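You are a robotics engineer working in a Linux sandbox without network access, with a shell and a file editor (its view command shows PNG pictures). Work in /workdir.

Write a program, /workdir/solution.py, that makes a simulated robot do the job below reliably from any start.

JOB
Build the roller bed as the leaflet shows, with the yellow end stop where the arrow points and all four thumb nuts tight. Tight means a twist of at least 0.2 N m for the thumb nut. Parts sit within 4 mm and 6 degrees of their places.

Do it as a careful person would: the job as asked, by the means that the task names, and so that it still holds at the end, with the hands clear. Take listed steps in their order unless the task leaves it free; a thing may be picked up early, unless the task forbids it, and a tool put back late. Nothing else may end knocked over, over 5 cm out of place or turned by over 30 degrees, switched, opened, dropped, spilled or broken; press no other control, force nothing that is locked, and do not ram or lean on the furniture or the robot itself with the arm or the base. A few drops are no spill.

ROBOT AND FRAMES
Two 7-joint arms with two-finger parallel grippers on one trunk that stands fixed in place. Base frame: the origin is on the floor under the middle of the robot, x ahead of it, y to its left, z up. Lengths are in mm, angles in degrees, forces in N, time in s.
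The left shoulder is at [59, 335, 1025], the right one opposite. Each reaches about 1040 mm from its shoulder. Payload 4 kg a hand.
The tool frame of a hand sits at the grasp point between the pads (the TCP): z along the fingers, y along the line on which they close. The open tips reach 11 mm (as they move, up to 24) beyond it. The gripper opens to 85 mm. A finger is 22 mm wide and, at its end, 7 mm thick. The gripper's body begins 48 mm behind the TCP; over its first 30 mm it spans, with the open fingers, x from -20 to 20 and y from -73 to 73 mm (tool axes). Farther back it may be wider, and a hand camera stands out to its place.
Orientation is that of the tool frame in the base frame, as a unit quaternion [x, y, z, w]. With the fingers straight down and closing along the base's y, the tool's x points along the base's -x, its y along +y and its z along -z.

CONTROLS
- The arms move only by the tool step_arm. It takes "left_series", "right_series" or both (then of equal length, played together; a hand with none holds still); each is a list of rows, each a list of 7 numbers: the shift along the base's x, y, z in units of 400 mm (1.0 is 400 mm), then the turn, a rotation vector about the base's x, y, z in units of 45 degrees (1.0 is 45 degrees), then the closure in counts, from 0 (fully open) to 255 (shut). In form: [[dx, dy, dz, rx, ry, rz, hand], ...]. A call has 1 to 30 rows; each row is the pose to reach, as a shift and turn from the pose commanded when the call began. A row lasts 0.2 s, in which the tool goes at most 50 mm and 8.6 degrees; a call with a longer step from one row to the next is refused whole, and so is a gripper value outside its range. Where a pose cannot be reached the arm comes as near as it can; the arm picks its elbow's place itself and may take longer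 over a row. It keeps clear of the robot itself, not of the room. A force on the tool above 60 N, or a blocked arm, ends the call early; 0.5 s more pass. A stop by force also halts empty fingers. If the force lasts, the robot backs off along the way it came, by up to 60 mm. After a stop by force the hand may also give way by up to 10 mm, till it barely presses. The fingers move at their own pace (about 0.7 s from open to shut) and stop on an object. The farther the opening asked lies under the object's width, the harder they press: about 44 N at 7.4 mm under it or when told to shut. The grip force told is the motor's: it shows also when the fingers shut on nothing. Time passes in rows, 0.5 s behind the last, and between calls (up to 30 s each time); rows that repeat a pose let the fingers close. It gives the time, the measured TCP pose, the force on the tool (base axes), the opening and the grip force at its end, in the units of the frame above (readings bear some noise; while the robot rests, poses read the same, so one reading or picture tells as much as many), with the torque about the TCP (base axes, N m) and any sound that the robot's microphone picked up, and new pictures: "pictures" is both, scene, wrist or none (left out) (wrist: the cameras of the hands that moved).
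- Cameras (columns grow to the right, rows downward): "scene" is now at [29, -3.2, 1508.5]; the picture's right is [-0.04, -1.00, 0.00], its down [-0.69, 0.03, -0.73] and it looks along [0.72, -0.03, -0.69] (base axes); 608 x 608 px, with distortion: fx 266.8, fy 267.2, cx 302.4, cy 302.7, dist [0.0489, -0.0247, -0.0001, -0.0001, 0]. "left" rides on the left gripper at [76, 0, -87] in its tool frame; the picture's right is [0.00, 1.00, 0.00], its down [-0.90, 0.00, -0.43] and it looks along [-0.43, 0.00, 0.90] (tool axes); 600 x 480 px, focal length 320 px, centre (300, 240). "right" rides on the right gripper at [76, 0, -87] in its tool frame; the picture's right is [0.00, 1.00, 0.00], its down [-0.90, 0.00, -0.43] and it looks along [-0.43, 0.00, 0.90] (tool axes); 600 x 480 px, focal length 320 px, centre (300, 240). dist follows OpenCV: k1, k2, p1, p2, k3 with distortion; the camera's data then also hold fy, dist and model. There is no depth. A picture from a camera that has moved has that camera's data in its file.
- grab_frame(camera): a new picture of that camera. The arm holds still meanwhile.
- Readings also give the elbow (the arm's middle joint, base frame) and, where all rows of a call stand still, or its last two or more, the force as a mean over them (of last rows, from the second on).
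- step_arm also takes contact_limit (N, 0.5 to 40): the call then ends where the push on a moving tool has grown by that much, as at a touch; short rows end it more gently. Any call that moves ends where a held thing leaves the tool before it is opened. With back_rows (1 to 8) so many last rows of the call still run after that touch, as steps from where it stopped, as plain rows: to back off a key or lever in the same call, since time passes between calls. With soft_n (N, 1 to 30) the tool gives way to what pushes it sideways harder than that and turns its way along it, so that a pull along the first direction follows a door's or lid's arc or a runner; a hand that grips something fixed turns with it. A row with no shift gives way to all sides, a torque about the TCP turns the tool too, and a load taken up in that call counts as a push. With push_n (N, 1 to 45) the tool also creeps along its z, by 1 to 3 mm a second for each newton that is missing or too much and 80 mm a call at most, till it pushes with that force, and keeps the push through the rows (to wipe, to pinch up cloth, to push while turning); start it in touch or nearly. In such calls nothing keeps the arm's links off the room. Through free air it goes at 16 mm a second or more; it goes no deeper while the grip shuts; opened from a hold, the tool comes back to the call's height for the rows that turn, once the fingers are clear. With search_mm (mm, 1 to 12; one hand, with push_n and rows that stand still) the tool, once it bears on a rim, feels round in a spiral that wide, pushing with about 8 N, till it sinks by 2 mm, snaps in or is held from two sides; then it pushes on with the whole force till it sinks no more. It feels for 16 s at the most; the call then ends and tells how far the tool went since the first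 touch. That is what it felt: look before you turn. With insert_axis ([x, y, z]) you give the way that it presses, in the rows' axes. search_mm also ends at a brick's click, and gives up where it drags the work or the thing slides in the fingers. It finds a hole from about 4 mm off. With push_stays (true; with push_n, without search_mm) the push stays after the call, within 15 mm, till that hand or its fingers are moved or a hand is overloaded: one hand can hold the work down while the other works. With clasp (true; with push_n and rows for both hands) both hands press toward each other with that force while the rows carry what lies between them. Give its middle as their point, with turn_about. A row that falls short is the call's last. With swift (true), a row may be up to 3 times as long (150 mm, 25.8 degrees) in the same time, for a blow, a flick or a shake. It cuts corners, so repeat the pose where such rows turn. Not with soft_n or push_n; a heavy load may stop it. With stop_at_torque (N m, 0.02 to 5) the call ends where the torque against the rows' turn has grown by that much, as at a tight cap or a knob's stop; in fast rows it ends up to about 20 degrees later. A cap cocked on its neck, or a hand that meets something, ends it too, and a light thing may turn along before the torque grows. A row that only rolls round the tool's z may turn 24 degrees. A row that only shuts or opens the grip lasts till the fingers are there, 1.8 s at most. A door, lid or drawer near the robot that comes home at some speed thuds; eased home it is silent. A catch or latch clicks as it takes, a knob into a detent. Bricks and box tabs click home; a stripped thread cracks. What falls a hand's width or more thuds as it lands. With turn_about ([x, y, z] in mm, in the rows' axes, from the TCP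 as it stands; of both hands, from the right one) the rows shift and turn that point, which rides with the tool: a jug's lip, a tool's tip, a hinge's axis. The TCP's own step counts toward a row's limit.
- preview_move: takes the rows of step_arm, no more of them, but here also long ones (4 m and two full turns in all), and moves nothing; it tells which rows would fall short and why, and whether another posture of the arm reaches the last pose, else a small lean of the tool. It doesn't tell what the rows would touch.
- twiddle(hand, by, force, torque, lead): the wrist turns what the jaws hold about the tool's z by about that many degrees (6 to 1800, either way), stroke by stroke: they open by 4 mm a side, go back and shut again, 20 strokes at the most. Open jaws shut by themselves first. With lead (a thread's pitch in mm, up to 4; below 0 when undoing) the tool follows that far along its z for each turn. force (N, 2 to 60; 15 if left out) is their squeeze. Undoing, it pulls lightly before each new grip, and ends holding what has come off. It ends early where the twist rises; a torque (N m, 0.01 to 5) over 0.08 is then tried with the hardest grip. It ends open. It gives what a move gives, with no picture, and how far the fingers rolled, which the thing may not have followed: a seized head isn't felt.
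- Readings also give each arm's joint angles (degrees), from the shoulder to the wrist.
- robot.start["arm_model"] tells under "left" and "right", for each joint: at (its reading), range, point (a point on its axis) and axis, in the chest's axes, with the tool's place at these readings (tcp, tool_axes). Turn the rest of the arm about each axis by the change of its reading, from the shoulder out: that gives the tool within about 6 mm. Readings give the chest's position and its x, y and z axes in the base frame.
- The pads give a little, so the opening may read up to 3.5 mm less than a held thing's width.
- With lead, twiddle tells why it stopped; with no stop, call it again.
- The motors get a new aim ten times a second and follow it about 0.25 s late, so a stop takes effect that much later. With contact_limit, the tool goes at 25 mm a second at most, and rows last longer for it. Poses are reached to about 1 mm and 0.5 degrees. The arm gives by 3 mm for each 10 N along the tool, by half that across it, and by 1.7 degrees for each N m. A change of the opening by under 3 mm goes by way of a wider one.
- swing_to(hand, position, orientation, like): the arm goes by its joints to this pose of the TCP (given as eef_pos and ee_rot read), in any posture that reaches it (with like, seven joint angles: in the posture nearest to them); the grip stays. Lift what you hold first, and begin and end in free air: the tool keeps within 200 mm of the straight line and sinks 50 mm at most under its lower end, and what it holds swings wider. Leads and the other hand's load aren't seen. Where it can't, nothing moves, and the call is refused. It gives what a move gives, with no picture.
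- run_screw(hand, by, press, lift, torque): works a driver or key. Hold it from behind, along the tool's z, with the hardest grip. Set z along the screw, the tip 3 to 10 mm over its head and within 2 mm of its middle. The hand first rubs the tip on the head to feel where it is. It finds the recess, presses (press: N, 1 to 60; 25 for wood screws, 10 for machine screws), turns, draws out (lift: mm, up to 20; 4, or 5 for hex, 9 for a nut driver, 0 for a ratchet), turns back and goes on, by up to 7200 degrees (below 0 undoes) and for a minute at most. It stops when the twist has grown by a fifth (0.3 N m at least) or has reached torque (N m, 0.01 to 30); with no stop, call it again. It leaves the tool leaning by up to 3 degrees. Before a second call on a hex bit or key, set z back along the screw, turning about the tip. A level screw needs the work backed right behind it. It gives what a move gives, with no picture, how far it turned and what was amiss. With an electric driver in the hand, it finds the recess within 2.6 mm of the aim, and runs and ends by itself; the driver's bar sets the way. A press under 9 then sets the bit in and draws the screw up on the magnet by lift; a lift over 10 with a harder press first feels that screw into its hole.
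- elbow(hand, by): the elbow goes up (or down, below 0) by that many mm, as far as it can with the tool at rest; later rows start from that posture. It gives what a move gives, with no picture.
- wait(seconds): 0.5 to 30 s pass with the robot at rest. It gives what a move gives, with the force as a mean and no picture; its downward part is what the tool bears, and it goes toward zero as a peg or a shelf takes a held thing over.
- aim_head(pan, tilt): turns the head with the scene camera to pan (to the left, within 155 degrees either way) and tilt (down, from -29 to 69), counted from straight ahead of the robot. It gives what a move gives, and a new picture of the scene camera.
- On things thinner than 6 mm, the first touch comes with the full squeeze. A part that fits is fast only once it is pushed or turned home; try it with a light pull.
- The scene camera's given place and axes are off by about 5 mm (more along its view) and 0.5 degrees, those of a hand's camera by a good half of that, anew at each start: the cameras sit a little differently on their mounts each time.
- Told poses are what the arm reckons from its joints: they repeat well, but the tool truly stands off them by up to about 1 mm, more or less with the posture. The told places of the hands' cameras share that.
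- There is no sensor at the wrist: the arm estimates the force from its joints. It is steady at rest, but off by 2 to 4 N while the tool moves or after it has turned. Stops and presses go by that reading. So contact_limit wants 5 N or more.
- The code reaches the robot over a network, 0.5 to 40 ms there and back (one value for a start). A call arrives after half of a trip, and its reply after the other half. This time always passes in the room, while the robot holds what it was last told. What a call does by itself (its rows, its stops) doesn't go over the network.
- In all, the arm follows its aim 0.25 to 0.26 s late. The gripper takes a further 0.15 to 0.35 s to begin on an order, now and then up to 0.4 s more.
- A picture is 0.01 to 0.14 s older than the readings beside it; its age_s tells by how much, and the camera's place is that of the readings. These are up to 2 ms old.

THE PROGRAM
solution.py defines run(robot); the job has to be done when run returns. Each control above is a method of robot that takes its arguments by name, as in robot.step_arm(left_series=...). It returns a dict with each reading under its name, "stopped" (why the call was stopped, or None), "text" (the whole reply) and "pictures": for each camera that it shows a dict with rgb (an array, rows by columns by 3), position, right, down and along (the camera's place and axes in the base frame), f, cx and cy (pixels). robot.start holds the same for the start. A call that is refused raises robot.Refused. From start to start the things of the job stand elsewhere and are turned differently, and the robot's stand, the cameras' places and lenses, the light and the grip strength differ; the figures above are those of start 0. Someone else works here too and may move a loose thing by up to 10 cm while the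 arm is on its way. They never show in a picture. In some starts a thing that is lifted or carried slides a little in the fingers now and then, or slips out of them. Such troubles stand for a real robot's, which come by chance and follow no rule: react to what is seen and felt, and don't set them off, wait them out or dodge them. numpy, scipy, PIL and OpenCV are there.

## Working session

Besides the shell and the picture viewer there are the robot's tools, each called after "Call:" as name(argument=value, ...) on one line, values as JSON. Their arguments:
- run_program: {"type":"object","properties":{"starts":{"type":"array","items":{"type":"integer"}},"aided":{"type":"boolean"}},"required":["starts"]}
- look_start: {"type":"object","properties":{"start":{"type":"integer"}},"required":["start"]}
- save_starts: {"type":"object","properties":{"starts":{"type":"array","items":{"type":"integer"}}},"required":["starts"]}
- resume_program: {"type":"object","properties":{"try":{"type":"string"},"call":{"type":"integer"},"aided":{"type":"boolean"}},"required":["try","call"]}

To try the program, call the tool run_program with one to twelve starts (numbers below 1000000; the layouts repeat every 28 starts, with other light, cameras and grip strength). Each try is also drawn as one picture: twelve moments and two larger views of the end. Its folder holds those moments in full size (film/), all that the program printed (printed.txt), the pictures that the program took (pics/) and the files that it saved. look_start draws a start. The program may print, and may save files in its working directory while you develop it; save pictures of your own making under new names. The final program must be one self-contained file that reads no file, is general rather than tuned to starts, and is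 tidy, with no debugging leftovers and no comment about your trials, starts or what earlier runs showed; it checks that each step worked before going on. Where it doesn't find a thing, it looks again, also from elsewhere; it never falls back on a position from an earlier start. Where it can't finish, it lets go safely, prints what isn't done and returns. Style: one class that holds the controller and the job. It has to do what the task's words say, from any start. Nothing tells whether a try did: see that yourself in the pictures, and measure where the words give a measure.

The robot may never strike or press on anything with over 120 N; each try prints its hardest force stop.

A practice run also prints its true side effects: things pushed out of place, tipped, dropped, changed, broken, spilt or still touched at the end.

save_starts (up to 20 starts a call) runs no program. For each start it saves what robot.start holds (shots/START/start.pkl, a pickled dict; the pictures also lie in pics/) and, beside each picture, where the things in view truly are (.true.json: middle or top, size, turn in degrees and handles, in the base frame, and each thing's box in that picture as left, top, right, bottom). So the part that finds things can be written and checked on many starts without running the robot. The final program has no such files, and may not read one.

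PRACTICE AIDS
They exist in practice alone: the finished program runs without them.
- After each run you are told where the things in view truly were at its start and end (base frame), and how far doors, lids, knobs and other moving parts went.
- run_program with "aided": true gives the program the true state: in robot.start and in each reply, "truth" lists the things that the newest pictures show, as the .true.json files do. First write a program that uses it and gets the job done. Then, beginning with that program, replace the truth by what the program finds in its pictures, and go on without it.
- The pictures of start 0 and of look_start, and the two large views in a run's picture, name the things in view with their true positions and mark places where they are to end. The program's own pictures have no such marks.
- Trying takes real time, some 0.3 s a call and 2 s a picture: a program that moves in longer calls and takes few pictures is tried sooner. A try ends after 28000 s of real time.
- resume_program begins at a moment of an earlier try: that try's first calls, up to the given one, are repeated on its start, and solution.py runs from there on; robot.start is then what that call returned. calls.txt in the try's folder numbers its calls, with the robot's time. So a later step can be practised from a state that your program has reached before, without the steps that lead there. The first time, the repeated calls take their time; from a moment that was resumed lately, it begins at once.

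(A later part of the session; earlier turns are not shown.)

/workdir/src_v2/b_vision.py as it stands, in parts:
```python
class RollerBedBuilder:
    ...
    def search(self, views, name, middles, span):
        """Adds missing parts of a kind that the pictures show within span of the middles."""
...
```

View /workdir/runs/033_start132/film.png

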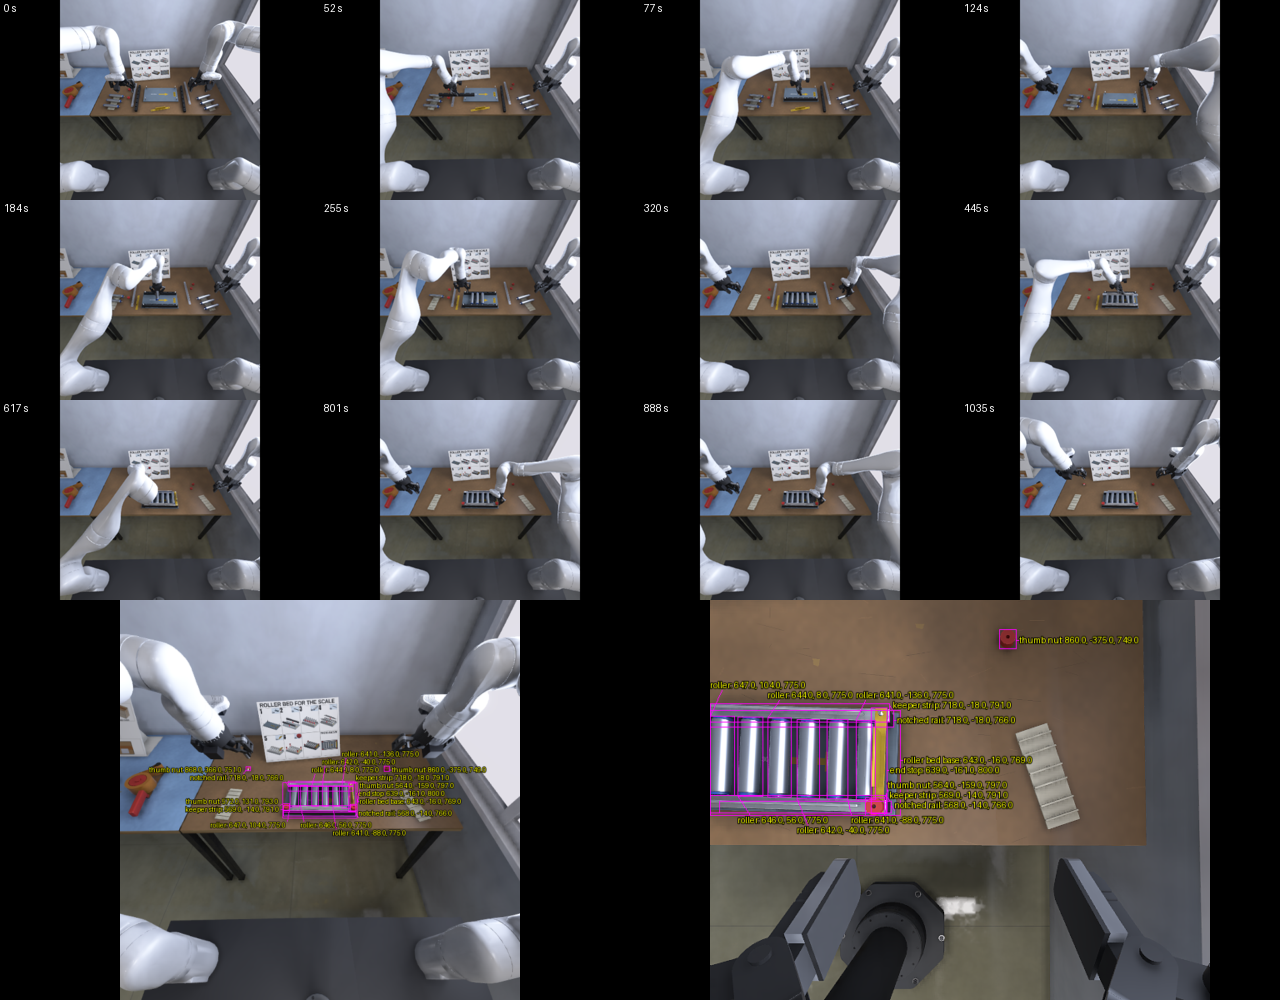

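```bash
cd /workdir && sed -n 805,815p runs/033_start132/log.txt | cut -c1-170; echo; grep -n SETBACK runs/033_start130/log.txt; W=170 ./lg 033_start130 40 125 'misfit|SETBACK|plan|exam|measure|STOP|slide' | cut -c1-170 | head -90
```

```text
610 t927 plan nut left 17 0.0 [785. 294. 773. -15. -10. 180.] [720. 127. 823.  -2. -10. 180.]
611 t928 move | r [ 564.7 -159.5  866.3  135.     0. ] e[-0.5  0.1  0.8 -0.2 -0.  -0.1] F[-2.6, -1.2, -1.7] T[0.18, -0.39, 0.11] w38.5 J[-9, 51, -53, 82, 42, 68, 85]
612 t932 move | r [ 520. -430. 1000.    0.  -10.] e[ 0.2  0.2  0.5  0.  -0.1  0. ] F[-0.9, 1.1, -0.6] T[-0.04, -0.08, 0.1] w38.5 J[-36, 21, -31, 94, 11, 58, 3]
613 t935 move | l [785.  293.8 903.1 -14.7 -10. ] e[ 0.6  0.5 -0.8 -0.1  0.  -0.2] F[0.3, 0.0, -0.9] T[0.34, 0.45, -0.2] w60.1 J[11, 61, 33, 38, -32, 78, 24]
614 t935 measure nut 0.9 0 [ 0.23  0.17  0.02 -0.    0.    0.  ]
615 t936 move | l [785.2 293.9 808.1 -14.7 -10. ] e[-0.2  0.4 -0.3 -0.1  0.  -0.2] F[1.3, 0.5, -0.2] T[0.14, 0.65, 0.02] w42.0 J[12, 65, 32, 46, -35, 66, 28]
616 t936 measure nut 0.94 0 [ 0.15  0.29  0.04 -0.   -0.   -0.  ]
617 t938 move | l [785.4 294.1 773.1 -14.7 -10. ] e[ 0.5  0.6 -0.  -0.1  0.  -0.2] F[-0.8, -0.4, 0.0] T[0.25, -0.09, -0.04] w42.0 J[12, 68, 31, 47, -35, 62, 28]
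618 t940 grip | l [785.4 294.1 773.1 -14.7 -10. ] e[ 0.5  0.6  0.1 -0.1  0.  -0.2] F[-1.2, -0.9, 0.2] T[0.27, -0.09, -0.09] w26.8 J[12, 68, 31, 47, -35, 62, 28]
619 t942 move | l [785.4 294.1 867.3 -14.7 -10. ] e[ 0.3  1.   0.3 -0.1  0.  -0.2] F[-1.7, -1.0, -0.3] T[0.24, -0.2, -0.01] w0.0 J[11, 62, 32, 42, -32, 73, 25] STOP stopp
619 t942 SETBACK the nut slipped out of the fingers

105:47 t97 SETBACK the rail doesn't go into its place
145:70 t128 SETBACK the rail isn't where it was
40 t86 measure rail 0.84 0 [-0.71 -0.01 0.79 -0.04 2.02 -0. ]
40 t86 misfit [-0.66 0.03 31.33 -0.44 -1.68 42.81] [1.5, 0.8, -2.5]
43 t88 measure rail 0.85 0 [-0.14 -0.08 -0.03 -0.05 0.17 0.06]
43 t88 misfit [-0.29 1.18 49.88 -0.28 -0.39 51.37] [1.4, 1.0, -1.8]
46 t96 measure rail 0.82 0 [-0.04 -0.03 0.36 -0.04 2.19 -0.07]
46 t96 misfit [-1.04 -0.18 30.69 -0.8 -0.14 42.97] [1.8, 2.0, -0.7]
47 t97 SETBACK the rail doesn't go into its place
53 t108 measure rail 0.87 0 [-0.58 -0.2 -0.1 -0.02 0.15 0.06]
67 t124 measure nut 0.93 0 [-0.16 0.94 -0. -0. -0. 0. ]
67 t124 measure nut 0.92 0 [-0.85 0.4 -0.01 -0. -0. 0. ]
67 t124 measure nut 0.89 0 [-0.58 0.97 -0. -0. 0. 0. ]
67 t124 measure nut 0.9 0 [0.87 0.31 0.01 0. 0. -0. ]
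67 t124 measure stop 0.97 0 [0.16 0.65 0.02 0. -0. 0.03]
67 t124 measure keeper 0.93 0 [0.71 -0.12 0.02 -0. -0. 0.02]
67 t124 measure keeper 0.96 0 [-0.61 -0.7 0.08 0. 0. 0.11]
67 t124 measure rail 0.84 0 [-0.88 0.29 -0.07 0. 0. 0. ]
67 t124 measure rail 0.56 0 [-0.74 -0.73 -0.02 -0. 0. 0.22]
67 t124 measure roller 0.78 0 [-0.53 -0.77 -0.09 -0. 0. -0.13]
67 t124 measure roller 0.9 0 [-0.6 1.27 0.03 0. -0. -0.32]
67 t124 measure roller 0.78 0 [0.48 0.73 -0.11 0. -0. -0.06]
67 t124 measure roller 0.89 0 [-0.42 -0.9 -0.11 -0. 0. -0.05]
67 t124 measure roller 0.87 0 [0.24 -0.64 -0.02 -0. 0. -0.03]
67 t124 measure roller 0.87 0 [0.29 -0.76 0.02 0. 0. -0.12]
67 t124 plan rail left 24 0.0 [741. 183. 773. -5. -15. 180.] [659. -38. 785. -85. -15. 180.]
70 t128 measure rail 0.67 0 [0.81 0.57 0.08 -0. 0. -0.03]
70 t128 SETBACK the rail isn't where it was
81 t140 measure nut 0.93 0 [-0.03 -0.53 -0.01 -0. 0. -0. ]
81 t140 measure nut 0.92 0 [0.29 -0.09 -0.01 -0. -0. -0. ]
81 t140 measure nut 0.89 0 [-0.24 0.09 0. -0. 0. -0. ]
81 t140 measure nut 0.9 0 [0.2 0.12 0.01 0. 0. -0. ]
81 t140 measure stop 0.97 0 [-0.26 -0.19 0.02 0. -0. -0.04]
81 t140 measure keeper 0.98 0 [-0.26 0.21 0.08 -0. 0. 0.04]
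81 t140 measure keeper 0.96 0 [-0.12 -0.02 0.1 0. 0. -0.02]
81 t140 measure rail 0.85 0 [0.39 -0.11 -0.01 -0. -0. -0. ]
81 t140 measure roller 0.81 0 [0.22 0.19 -0.09 -0. 0. -0.06]
81 t140 measure roller 0.88 0 [-0.14 0.07 0.02 0. -0. -0.06]
81 t140 measure roller 0.85 0 [-0.11 -0.15 -0.1 0. -0. -0.12]
81 t140 measure roller 0.76 0 [0.16 0.42 -0.1 -0. 0. -0.17]
81 t140 measure roller 0.86 0 [0.39 -0.1 -0.01 -0. 0. -0.18]
81 t140 measure roller 0.83 0 [0.24 -0.1 0.02 0. 0. 0.01]
93 t180 examine rail [697. 184.] 0.92 [697.5 187.1 740.2 -4.8 0.2 359.9]
93 t180 plan rail left 29 0.0 [695. 187. 773. -5. -10. 180.] [659. -39. 785. -85. -10. 180.]
95 t190 measure rail 0.94 0 [0.68 0.03 -0.22 -0. -0.01 -0. ]
97 t191 measure rail 0.92 0 [-0.12 0.32 0.23 -0. -0. 0.02]
104 t202 measure rail 0.85 0 [0.14 0.2 -0.08 -0.07 -0.11 -0.06]
104 t202 misfit [0.59 -1.54 58.39 0.59 -1.01 57.39] [1.7, 0.1, -2.5]
106 t203 measure rail 0.84 0 [0.21 -0.14 0.02 -0.07 -0.01 -0.01]
106 t203 misfit [-0.25 -0.74 50.37 -0.25 -0.02 49.29] [1.5, 0.1, -1.4]
109 t210 measure rail 0.81 0 [-0.08 -0.1 0.04 -0.05 0.06 0.01]
109 t210 misfit [-0.49 -0.45 36.34 -0.49 0.48 36.09] [2.1, 0.4, -0.5]
112 t218 measure rail 0.86 0 [0.05 -0.16 -0.08 -0.05 -0.19 -0.06]
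112 t218 misfit [0.26 -0.74 24.03 0.26 0.11 22.64] [2.4, 0.6, -0.9]
114 t220 measure rail 0.85 0 [0.26 0.36 -0.16 -0.05 0.02 -0.04]
114 t220 misfit [0.22 -0.42 0.54 0.23 0.23 -0.29] [-0.1, 0.1, -1.3]
120 t226 measure rail 0.92 0 [0.32 0.02 0.48 0.01 0.12 -0.1 ]
120 t226 slide [735. -36. 740.] [645. -24. 740.] -88 ['stop']
120 t226 plan stop left 18 0.0 [566. -36. 776. -96. 0. 180.] [645. 180. 776. -5. 0. 180.]
122 t228 measure stop 0.93 0 [0.3 0.5 -0.07 -0. 0. 0.01]
124 t230 measure stop 0.96 0 [-0.4 0.26 -0.35 -0. -0. -0.01]
```

```bash
cd /workdir && cat t23.py; python3 t23.py '033_*' 2>&1 | cut -c1-200
```

```text
import re,glob,sys
for d in sorted(glob.glob('runs/02[3-9]_*')+glob.glob('runs/03*_*')):
    try: L=open(d+'/log.txt').read().split('\n')
    except: continue
    for i,l in enumerate(L):
        if 'slipped' in l and 'SETBACK' in l:
            k=i; n=0
            while not (' grip ' in L[k]) and k>0: n+=' move ' in L[k]; k-=1
            t0=int(L[k].split()[1][1:]); t1=int(l.split()[1][1:])
            m=[x for x in L[k:i] if ' move ' in x][-1]
            g=lambda s:[round(float(v)) for v in re.search(r'\[([^\]]*)\]',s)[1].split()[:3]]
            print(d[5:],l.split()[0],l.split()[4],'move',n,'dt',t1-t0,g(L[k]),'->',g(m),'STOP' in m)
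023_start101 104 rail move 5 dt 9 [748, -233, 774] -> [731, -23, 836] False
023_start103 71 stop move 1 dt 1 [554, -68, 778] -> [554, -68, 846] False
023_start103 256 roller move 1 dt 2 [680, -405, 775] -> [680, -405, 840] True
024_start105 109 roller move 1 dt 1 [542, -418, 775] -> [542, -418, 840] False
025_start110 267 keeper move 1 dt 1 [739, 244, 773] -> [739, 244, 852] False
025_start116 343 nut move 1 dt 2 [750, -417, 773] -> [750, -417, 868] True
028_start110 19 rail move 1 dt 1 [680, 188, 773] -> [680, 188, 842] False
028_start110 76 stop move 1 dt 1 [580, -11, 776] -> [580, -11, 845] False
028_start110 343 stop move 1 dt 1 [679, 200, 778] -> [679, 200, 859] False
029_start117 60 rail move 2 dt 4 [621, -248, 774] -> [650, -248, 842] True
029_start117 344 keeper move 1 dt 2 [720, -289, 773] -> [720, -289, 842] False
029_start117 400 keeper move 2 dt 3 [721, 246, 773] -> [650, 246, 854] True
029_start119 266 stop move 1 dt 1 [529, 6, 776] -> [529, 6, 857] False
029_start120 19 rail move 1 dt 1 [696, 188, 773] -> [696, 188, 842] False
029_start120 402 nut move 2 dt 3 [754, -430, 773] -> [650, -430, 867] False
029_start120 552 nut move 3 dt 6 [771, -339, 773] -> [650, -154, 867] True
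029_start127 46 stop move 1 dt 1 [551, -85, 776] -> [551, -85, 846] False
029_start127 106 rail move 1 dt 1 [796, -226, 773] -> [796, -226, 843] False
029_start127 340 keeper move 3 dt 7 [700, -292, 773] -> [650, 20, 842] True
033_start119 19 rail move 1 dt 1 [737, 190, 773] -> [737, 190, 842] False
033_start119 109 rail move 3 dt 6 [698, -227, 774] -> [650, -19, 842] False
033_start119 187 roller move 1 dt 1 [563, 356, 775] -> [563, 356, 840] False
033_start127 149 roller move 1 dt 1 [609, 378, 775] -> [609, 378, 839] False
033_start127 179 roller move 1 dt 1 [606, 384, 777] -> [606, 384, 842] False
033_start127 209 roller move 1 dt 1 [573, 387, 777] -> [573, 387, 842] False
033_start127 240 roller move 2 dt 2 [580, 388, 775] -> [650, 388, 840] True
033_start132 263 keeper move 1 dt 2 [754, 240, 772] -> [754, 240, 853] False
033_start132 619 nut move 1 dt 2 [785, 294, 773] -> [785, 294, 867] True
```

```bash
cd /workdir && W=170 ./lg 033_start130 8 70 | grep -v "measure \(nut\|roller\|keeper\|stop\)" | cut -c1-175
```

```text
8 t33 mounts [-1.03 -0.57 -4.94 -0.19 0.01 -0.07] [1.63 0.16 1.12 0.05 -0.29 -0.08]
9 t38 move | l [650. 118.7 890. 70. 0. ] e[-0.2 -0. -0.4 -0.1 0.2 -0.1] F[-4.5, -1.7, 0.4] w85.2 | r [650. -191.3 890. 70. 0. ] e[-0.1 0.1 -0.3 0. 0.2 -0. ] F[-3.4, -2.3,
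11 t38 mounts [-2.01 -0.45 -4.8 -0.22 0.03 0.05] [1.9 0.63 1.32 0. -0.35 0.04]
11 t38 CHECKPOINT stocked
11 t38 plan rail left 17 0.0 [692. 188. 773. -5. -15. 180.] [659. -38. 785. -85. -15. 180.]
12 t41 move | r [520. -430. 1000. 0. -10.] e[-0.1 0.2 0. 0.1 -0.1 0.1] F[-2.6, -1.3, 8.0] w85.2
13 t44 move | l [691.8 188. 902.9 -5. -15. ] e[-0.2 0.5 -0. 0.1 -0.1 0.2] F[-4.4, -1.6, -0.5] w60.4
14 t44 measure rail 0.92 0 [-0.34 0.33 -0.16 -0. 0.01 0.03]
15 t45 move | l [691.5 188.4 807.8 -5. -15. ] e[-0.1 0.2 -0.1 0.1 -0.1 0.2] F[-5.2, -1.8, 0.6] w36.4
16 t45 measure rail 0.5 0 [1.14 1.93 0.09 0. 0. 0.08]
17 t48 move | l [692.8 190.2 772.9 -4.9 -15. ] e[-0.5 0.4 -0.1 0. -0.1 0.2] F[-0.4, 0.0, -0.4] w36.4
18 t49 grip | l [692.8 190.2 772.9 -4.9 -15. ] e[-0.5 0.4 0. 0. -0.1 0.2] F[-0.5, 0.0, -0.1] w19.9
19 t50 move | l [692.8 190.2 841.9 -4.9 -15. ] e[-0. 0.1 0.4 0. -0.3 0.2] F[0.3, -0.1, -2.5] w19.9
20 t53 move | l [650. 190.2 841.9 -85.3 -15. ] e[-0.3 0.4 -0.9 0.1 -0.3 -0.3] F[1.4, 0.8, -3.0] w19.9
21 t55 move | l [650. -37.9 841.9 -85.3 -15. ] e[-0.5 -0.4 -0.5 -0.1 -0.2 0.1] F[1.9, 1.1, -1.7] w19.9
22 t56 move | l [659.5 -37.9 841.9 -85.3 -15. ] e[-0.1 -0.2 -0.1 -0.1 -0.1 0.2] F[1.5, 0.8, -2.0] w19.9
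23 t56 measure rail 0.64 104 [-7.26 0.1 -0.95 -0.05 -4.07 -0.09]
23 t56 base 94 [1. 0.9] [-0.23 0.87 -0.34 -0.02 0. 0.04]
23 t56 misfit [-7.26 -1.27 67.74 -6.41 -0.2 44.74] [1.5, 0.8, -2.0]
24 t57 move | l [661. -47.3 835.2 -85.1 -10.9] e[-0.1 -0.2 0.2 -0.1 -0.1 -0. ] F[2.0, 1.0, -1.9] w19.9
25 t57 measure rail 0.81 0 [-0.18 0.28 -0.29 -0.05 0.28 -0.06]
25 t57 base 83 [1. 0.9] [-0.12 -0.37 -0.43 -0.02 0. -0.02]
25 t57 misfit [0.21 0.23 49.47 0.21 0.8 50.42] [2.0, 1.0, -1.9]
26 t59 move | l [660.3 -47.2 831.5 -85.1 -11.2] e[-0.2 -0.4 0. -0.1 0.2 -0.1] F[2.8, 1.6, -2.4] w19.9
27 t65 move | l [660.3 -47.2 822. -85.1 -11.2] e[0.2 0.3 0.3 0.1 0.4 0. ] F[1.0, 1.6, -0.2] w19.9
28 t65 measure rail 0.83 0 [-0.18 -0.07 0.45 -0.05 1.62 -0.14]
28 t65 base 71 [1. 0.9] [0.02 0.15 -0.29 -0.01 -0. 0.02]
28 t65 misfit [-0.88 -0.28 31.61 -0.68 0.24 42.77] [1.0, 1.6, -0.2]
29 t67 move | l [660.3 -47.2 840.4 -85.1 -11.2] e[0.4 0.2 0.3 -0.1 0.1 0. ] F[1.8, 0.1, -2.0] w19.9
30 t68 move | l [660.5 -46.5 835.3 -85. -12.8] e[0. -0. 0.7 0.1 -0. 0.3] F[1.5, 0.4, -2.3] w19.9
31 t68 measure rail 0.83 0 [-0.07 -0.34 -0.12 -0.05 0.04 0.11]
31 t68 base 88 [1. 0.9] [0. -0.28 -0.51 -0.02 0.01 -0.01]
31 t68 misfit [-0.06 0.91 50.74 -0.05 -0.75 50.85] [1.5, 0.4, -2.3]
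32 t69 move | l [660.5 -46.5 831.2 -85.1 -12.9] e[-0.1 -0.3 -0.2 -0.2 0. 0.1] F[1.7, 0.3, -3.2] w19.9
33 t75 move | l [660.5 -46.5 821.7 -85.1 -12.9] e[-0.4 0.3 -0.3 -0.2 0.3 0.2] F[1.7, 0.8, -1.2] w19.9
34 t75 measure rail 0.83 0 [-0.51 0.27 0.68 -0.05 1.98 -0.01]
34 t75 base 72 [1. 0.9] [-0.1 0.03 -0.4 -0.02 0. 0.02]
34 t75 misfit [-1.09 -0.59 30.63 -0.84 0.58 42.97] [1.7, 0.8, -1.2]
35 t77 move | l [660.5 -46.5 841.1 -85.1 -12.9] e[0.2 0.2 0.1 -0.2 0. 0.1] F[1.9, 0.4, -2.9] w19.9
36 t78 move | l [660.2 -45.9 834.8 -85.1 -14.9] e[-0.1 0.5 -0.3 0.3 -0.1 -0.3] F[0.9, 1.3, -3.5] w19.9
37 t78 measure rail 0.84 0 [0.12 -0.15 0. -0.04 0.01 -0.02]
37 t78 base 98 [1. 0.9] [-0.13 -0.18 -0.71 -0.03 0.01 -0.03]
37 t78 misfit [-0.11 0.5 50.28 -0.11 -0.86 49.72] [0.9, 1.3, -3.5]
38 t79 move | l [660.1 -45.6 830.5 -85.1 -14.9] e[-0.2 -0.4 -0.5 0.3 -0.1 -0.1] F[0.8, -0.2, -3.3] w19.9
39 t86 move | l [660.1 -45.6 821. -85.1 -14.9] e[-0.3 -0.1 0.1 0.4 0.1 -0.3] F[1.5, 0.8, -2.5] w19.9
40 t86 measure rail 0.84 0 [-0.71 -0.01 0.79 -0.04 2.02 -0. ]
40 t86 base 73 [1. 0.9] [-0.09 0.32 -0.36 -0.02 0. -0. ]
40 t86 misfit [-0.66 0.03 31.33 -0.44 -1.68 42.81] [1.5, 0.8, -2.5]
41 t87 move | l [660.1 -45.6 839.7 -85.1 -14.9] e[0.3 -0.1 0.3 0.3 -0.1 -0.1] F[1.6, 0.9, -2.5] w19.9
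42 t88 move | l [660.3 -45. 834.2 -85.1 -16.9] e[0.3 -0.1 0.6 0.2 0.1 0.1] F[1.4, 1.0, -1.8] w19.9
43 t88 measure rail 0.85 0 [-0.14 -0.08 -0.03 -0.05 0.17 0.06]
43 t88 base 104 [1. 0.9] [0.18 -0.21 -0.41 -0.02 0.01 -0. ]
43 t88 misfit [-0.29 1.18 49.88 -0.28 -0.39 51.37] [1.4, 1.0, -1.8]
44 t89 move | l [660.2 -45.3 830.2 -85.2 -17.1] e[-0.3 0.1 -0.6 -0. 0.2 -0. ] F[1.7, 1.4, -2.1] w19.9
45 t96 move | l [660.2 -45.3 820.7 -85.2 -17.1] e[0.1 0.7 0. 0.1 0. -0.2] F[1.8, 2.0, -0.7] w19.9
46 t96 measure rail 0.82 0 [-0.04 -0.03 0.36 -0.04 2.19 -0.07]
46 t96 base 76 [1. 0.9] [0.19 0.16 -0.35 -0.02 0. 0.02]
46 t96 misfit [-1.04 -0.18 30.69 -0.8 -0.14 42.97] [1.8, 2.0, -0.7]
47 t97 move | l [660.2 -45.3 840. -85.2 -17.1] e[-0. -0.2 -0.4 -0. -0.2 -0.1] F[1.6, 1.6, -3.0] w19.9
47 t97 SETBACK the rail doesn't go into its place
48 t100 move | l [660.2 -45.3 885. -85.2 -17.1] e[0.2 -0.1 -0.3 -0. 0.1 -0.1] F[0.2, -1.3, -1.7] w19.9
49 t103 move | l [650. -45.3 846.9 -4.9 -19.3] e[0.5 0.3 0.5 0. -0.2 -0.1] F[-0.5, -1.5, -0.9] w19.9
50 t105 move | l [650. 182.9 846.9 -4.9 -19.3] e[0.3 0.4 0.1 0. -0.1 -0.1] F[-0.7, -0.7, -0.5] w19.9
51 t106 move | l [748.2 182.9 846.9 -4.9 -19.3] e[-0.7 0.4 -0.9 0. -0.1 0.1] F[-1.8, -1.5, -2.9] w19.9
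52 t108 move | l [748.2 182.9 792.3 -4.9 -19.3] e[0.3 0.1 -0.5 0. -0.2 -0.1] F[-0.6, -1.0, -1.3] w19.9
53 t108 measure rail 0.87 0 [-0.58 -0.2 -0.1 -0.02 0.15 0.06]
54 t110 move | l [748.7 183. 771.9 -4.9 -19.4] e[0.5 -0.2 0.6 0.1 0.2 -0.1] F[-0.4, -0.2, 1.0] w19.9
55 t111 grip | l [748.7 183. 771.9 -4.9 -19.4] e[-0.8 -0. -0.5 0.1 0.2 -0.1] F[-0.9, 0.4, 0.6] w27.6
56 t112 move | l [748.7 183. 811.9 -4.9 -19.4] e[-0.4 0.3 0.5 0.1 -0. -0.1] F[-0.5, -0.6, 0.8] w27.6
57 t112 grip | l [748.7 183. 811.9 -4.9 -19.4] e[-0.5 -0.2 -0.3 0.1 -0. -0.1] F[-0.1, -0.6, 0.7] w35.5
58 t114 move | l [748.7 183. 910. -4.9 -19.4] e[0.3 -0.2 0.6 0.1 -0.2 -0.1] F[0.1, 0.2, 0.7] w35.5
59 t115 move | l [748.7 183. 910. -4.9 -19.4] e[0.1 -0.1 -0.1 0.1 0.1 -0.1] F[-0.1, 0.4, 0.6] w35.5
60 t115 grip | r [520. -430. 1000. 0. -10.] e[-0.1 0.4 -0.1 0.1 -0.1 -0. ] F[-3.5, -2.8, 8.5] w85.2
61 t116 move | r [520. -430. 1000. 0. -10.] e[-0.1 0.4 -0.1 0.1 -0.1 -0. ] F[-3.2, -2.6, 8.3] w85.2
62 t117 move | r [520. -430. 1000. 0. -10.] e[-0.1 0.4 -0.1 0.1 -0.1 -0. ] F[-2.9, -2.5, 8.3] w85.2
62 t117 CHECKPOINT stock
65 t124 move | l [530. 250. 1110. 0. -27.] e[-0.3 0.3 0.2 -0.1 0.1 0. ] F[-0.2, 0.1, 0.1] w84.5 | r [530. -290. 1110. 0. -27.] e[0. 0. 0.1 -0.2 -0.1 -0.1] F[-2.2, -3.0, 5
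67 t124 base again [0.97 0.97 0.47 0.97 0.36] [0.1 -1.2 0. -0. 0. -0.1]
67 t124 measure rail 0.84 0 [-0.88 0.29 -0.07 0. 0. 0. ]
67 t124 measure rail 0.56 0 [-0.74 -0.73 -0.02 -0. 0. 0.22]
67 t124 CHECKPOINT stocked
67 t124 plan rail left 24 0.0 [741. 183. 773. -5. -15. 180.] [659. -38. 785. -85. -15. 180.]
68 t126 move | r [520. -430. 1000. 0. -10.] e[-0.5 0.3 -0.1 0.2 -0.2 -0.1] F[-3.4, -2.3, 6.9] w85.2
69 t128 move | l [740.8 183. 902.9 -4.8 -15. ] e[0.2 0.1 -0.3 -0.1 0. -0.1] F[0.0, 0.3, 0.3] w59.5
70 t128 measure rail 0.67 0 [0.81 0.57 0.08 -0. 0. -0.03]
70 t128 SETBACK the rail isn't where it was
```

```bash
cd /workdir && cat > t25.py <<'EOF'
import re,glob,numpy as np,collections
D=collections.defaultdict(list)
for d in sorted(glob.glob('runs/02[5-9]_*')+glob.glob('runs/03[3-9]_*')):
    try: L=open(d+'/log.txt').read().split('\n')
    except: continue
    for i,l in enumerate(L):
        if ' plan ' in l and len(l.split())>4:
            ms=[]
            for x in L[i+1:i+14]:
                if ' grip ' in x or 'SETBACK' in x or ' plan ' in x: break
                if ' measure ' in x: ms.append(x)
            if len(ms)==2:
                a,b=[float(m.split()[4]) for m in ms]
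                off=np.array(re.search(r'\[([^\]]*)\]',ms[1])[1].split(),float)
                D[ms[0].split()[3]].append((b-a,a,b,np.linalg.norm(off[:2]),d[5:],ms[1].split()[0]))
for k,v in D.items():
    v.sort(); print(k,len(v),'first pct',np.percentile([x[1] for x in v],[0,2,10,50]).round(2),'second pct',np.percentile([x[2] for x in v],[0,2,10,50]).round(2))
    for x in v[:5]: print('   ',round(x[0],2),x[1:3],round(x[3],1),*x[4:])
    print('    largest shifts',[(round(x[3],1),x[2],*x[4:]) for x in sorted(v,key=lambda x:-x[3])[:4]])
EOF
python3 t25.py
```

```text
rail 79 first pct [0.79 0.83 0.88 0.93] second pct [0.5  0.5  0.83 0.91]
    -0.46 (0.96, 0.5) 0.0 025_start112 16
    -0.45 (0.95, 0.5) 0.0 029_start125 72
    -0.43 (0.93, 0.5) 0.0 029_start121 16
    -0.42 (0.92, 0.5) 2.2 033_start130 16
    -0.37 (0.87, 0.5) 0.0 033_start131 74
    largest shifts [(np.float64(2.2), 0.5, '033_start130', '16'), (np.float64(0.8), 0.88, '025_start113', '72'), (np.float64(0.7), 0.94, '029_start117', '56'), (np.float64(0.6), 0.9, '029_start127', '148')]
stop 64 first pct [0.92 0.92 0.94 0.97] second pct [0.5  0.9  0.91 0.95]
    -0.47 (0.97, 0.5) 0.0 033_start133 43
    -0.06 (0.96, 0.9) 0.1 029_start122 265
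    -0.06 (0.96, 0.9) 0.3 029_start126 305
    -0.06 (0.97, 0.91) 0.1 033_start133 309
    -0.06 (0.97, 0.91) 0.3 025_start111 279
    largest shifts [(np.float64(0.8), 0.96, '033_start129', '278'), (np.float64(0.5), 0.94, '029_start124', '43'), (np.float64(0.5), 0.96, '033_start130', '364'), (np.float64(0.5), 0.9, '033_start131', '43')]
roller 200 first pct [0.35 0.73 0.79 0.86] second pct [0.38 0.66 0.77 0.85]
    -0.14 (0.9, 0.76) 0.2 029_start120 192
    -0.14 (0.93, 0.79) 0.2 029_start120 257
    -0.13 (0.86, 0.73) 0.2 028_start109 119
    -0.13 (0.89, 0.76) 0.4 029_start120 171
    -0.12 (0.81, 0.69) 0.2 033_start133 239
    largest shifts [(np.float64(0.9), 0.82, '029_start124', '141'), (np.float64(0.8), 0.87, '029_start127', '314'), (np.float64(0.8), 0.81, '025_start109', '207'), (np.float64(0.7), 0.83, '028_start110', '246')]
keeper 68 first pct [0.7  0.73 0.82 0.94] second pct [0.5  0.75 0.88 0.92]
    -0.46 (0.96, 0.5) 0.0 029_start126 253
    -0.13 (0.97, 0.84) 0.1 029_start122 240
    -0.08 (0.96, 0.88) 0.1 028_start115 256
    -0.08 (0.96, 0.88) 0.3 025_start116 291
    -0.08 (0.97, 0.89) 0.2 033_start129 229
    largest shifts [(np.float64(1.0), 0.92, '029_start127', '335'), (np.float64(0.9), 0.71, '029_start117', '396'), (np.float64(0.8), 0.95, '025_start112', '287'), (np.float64(0.8), 0.94, '029_start117', '427')]
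nut 124 first pct [0.82 0.83 0.84 0.89] second pct [0.5  0.67 0.85 0.9 ]
    -0.42 (0.92, 0.5) 0.0 025_start111 304
    -0.31 (0.86, 0.55) 0.0 029_start117 477
    -0.31 (0.86, 0.55) 0.0 033_start119 400
    -0.12 (0.95, 0.83) 0.2 029_start122 532
    -0.11 (0.95, 0.84) 0.4 025_start116 513
    largest shifts [(np.float64(0.7), 0.92, '025_start114', '526'), (np.float64(0.6), 0.92, '029_start126', '329'), (np.float64(0.6), 0.89, '029_start122', '288'), (np.float64(0.6), 0.85, '025_start112', '532')]
```

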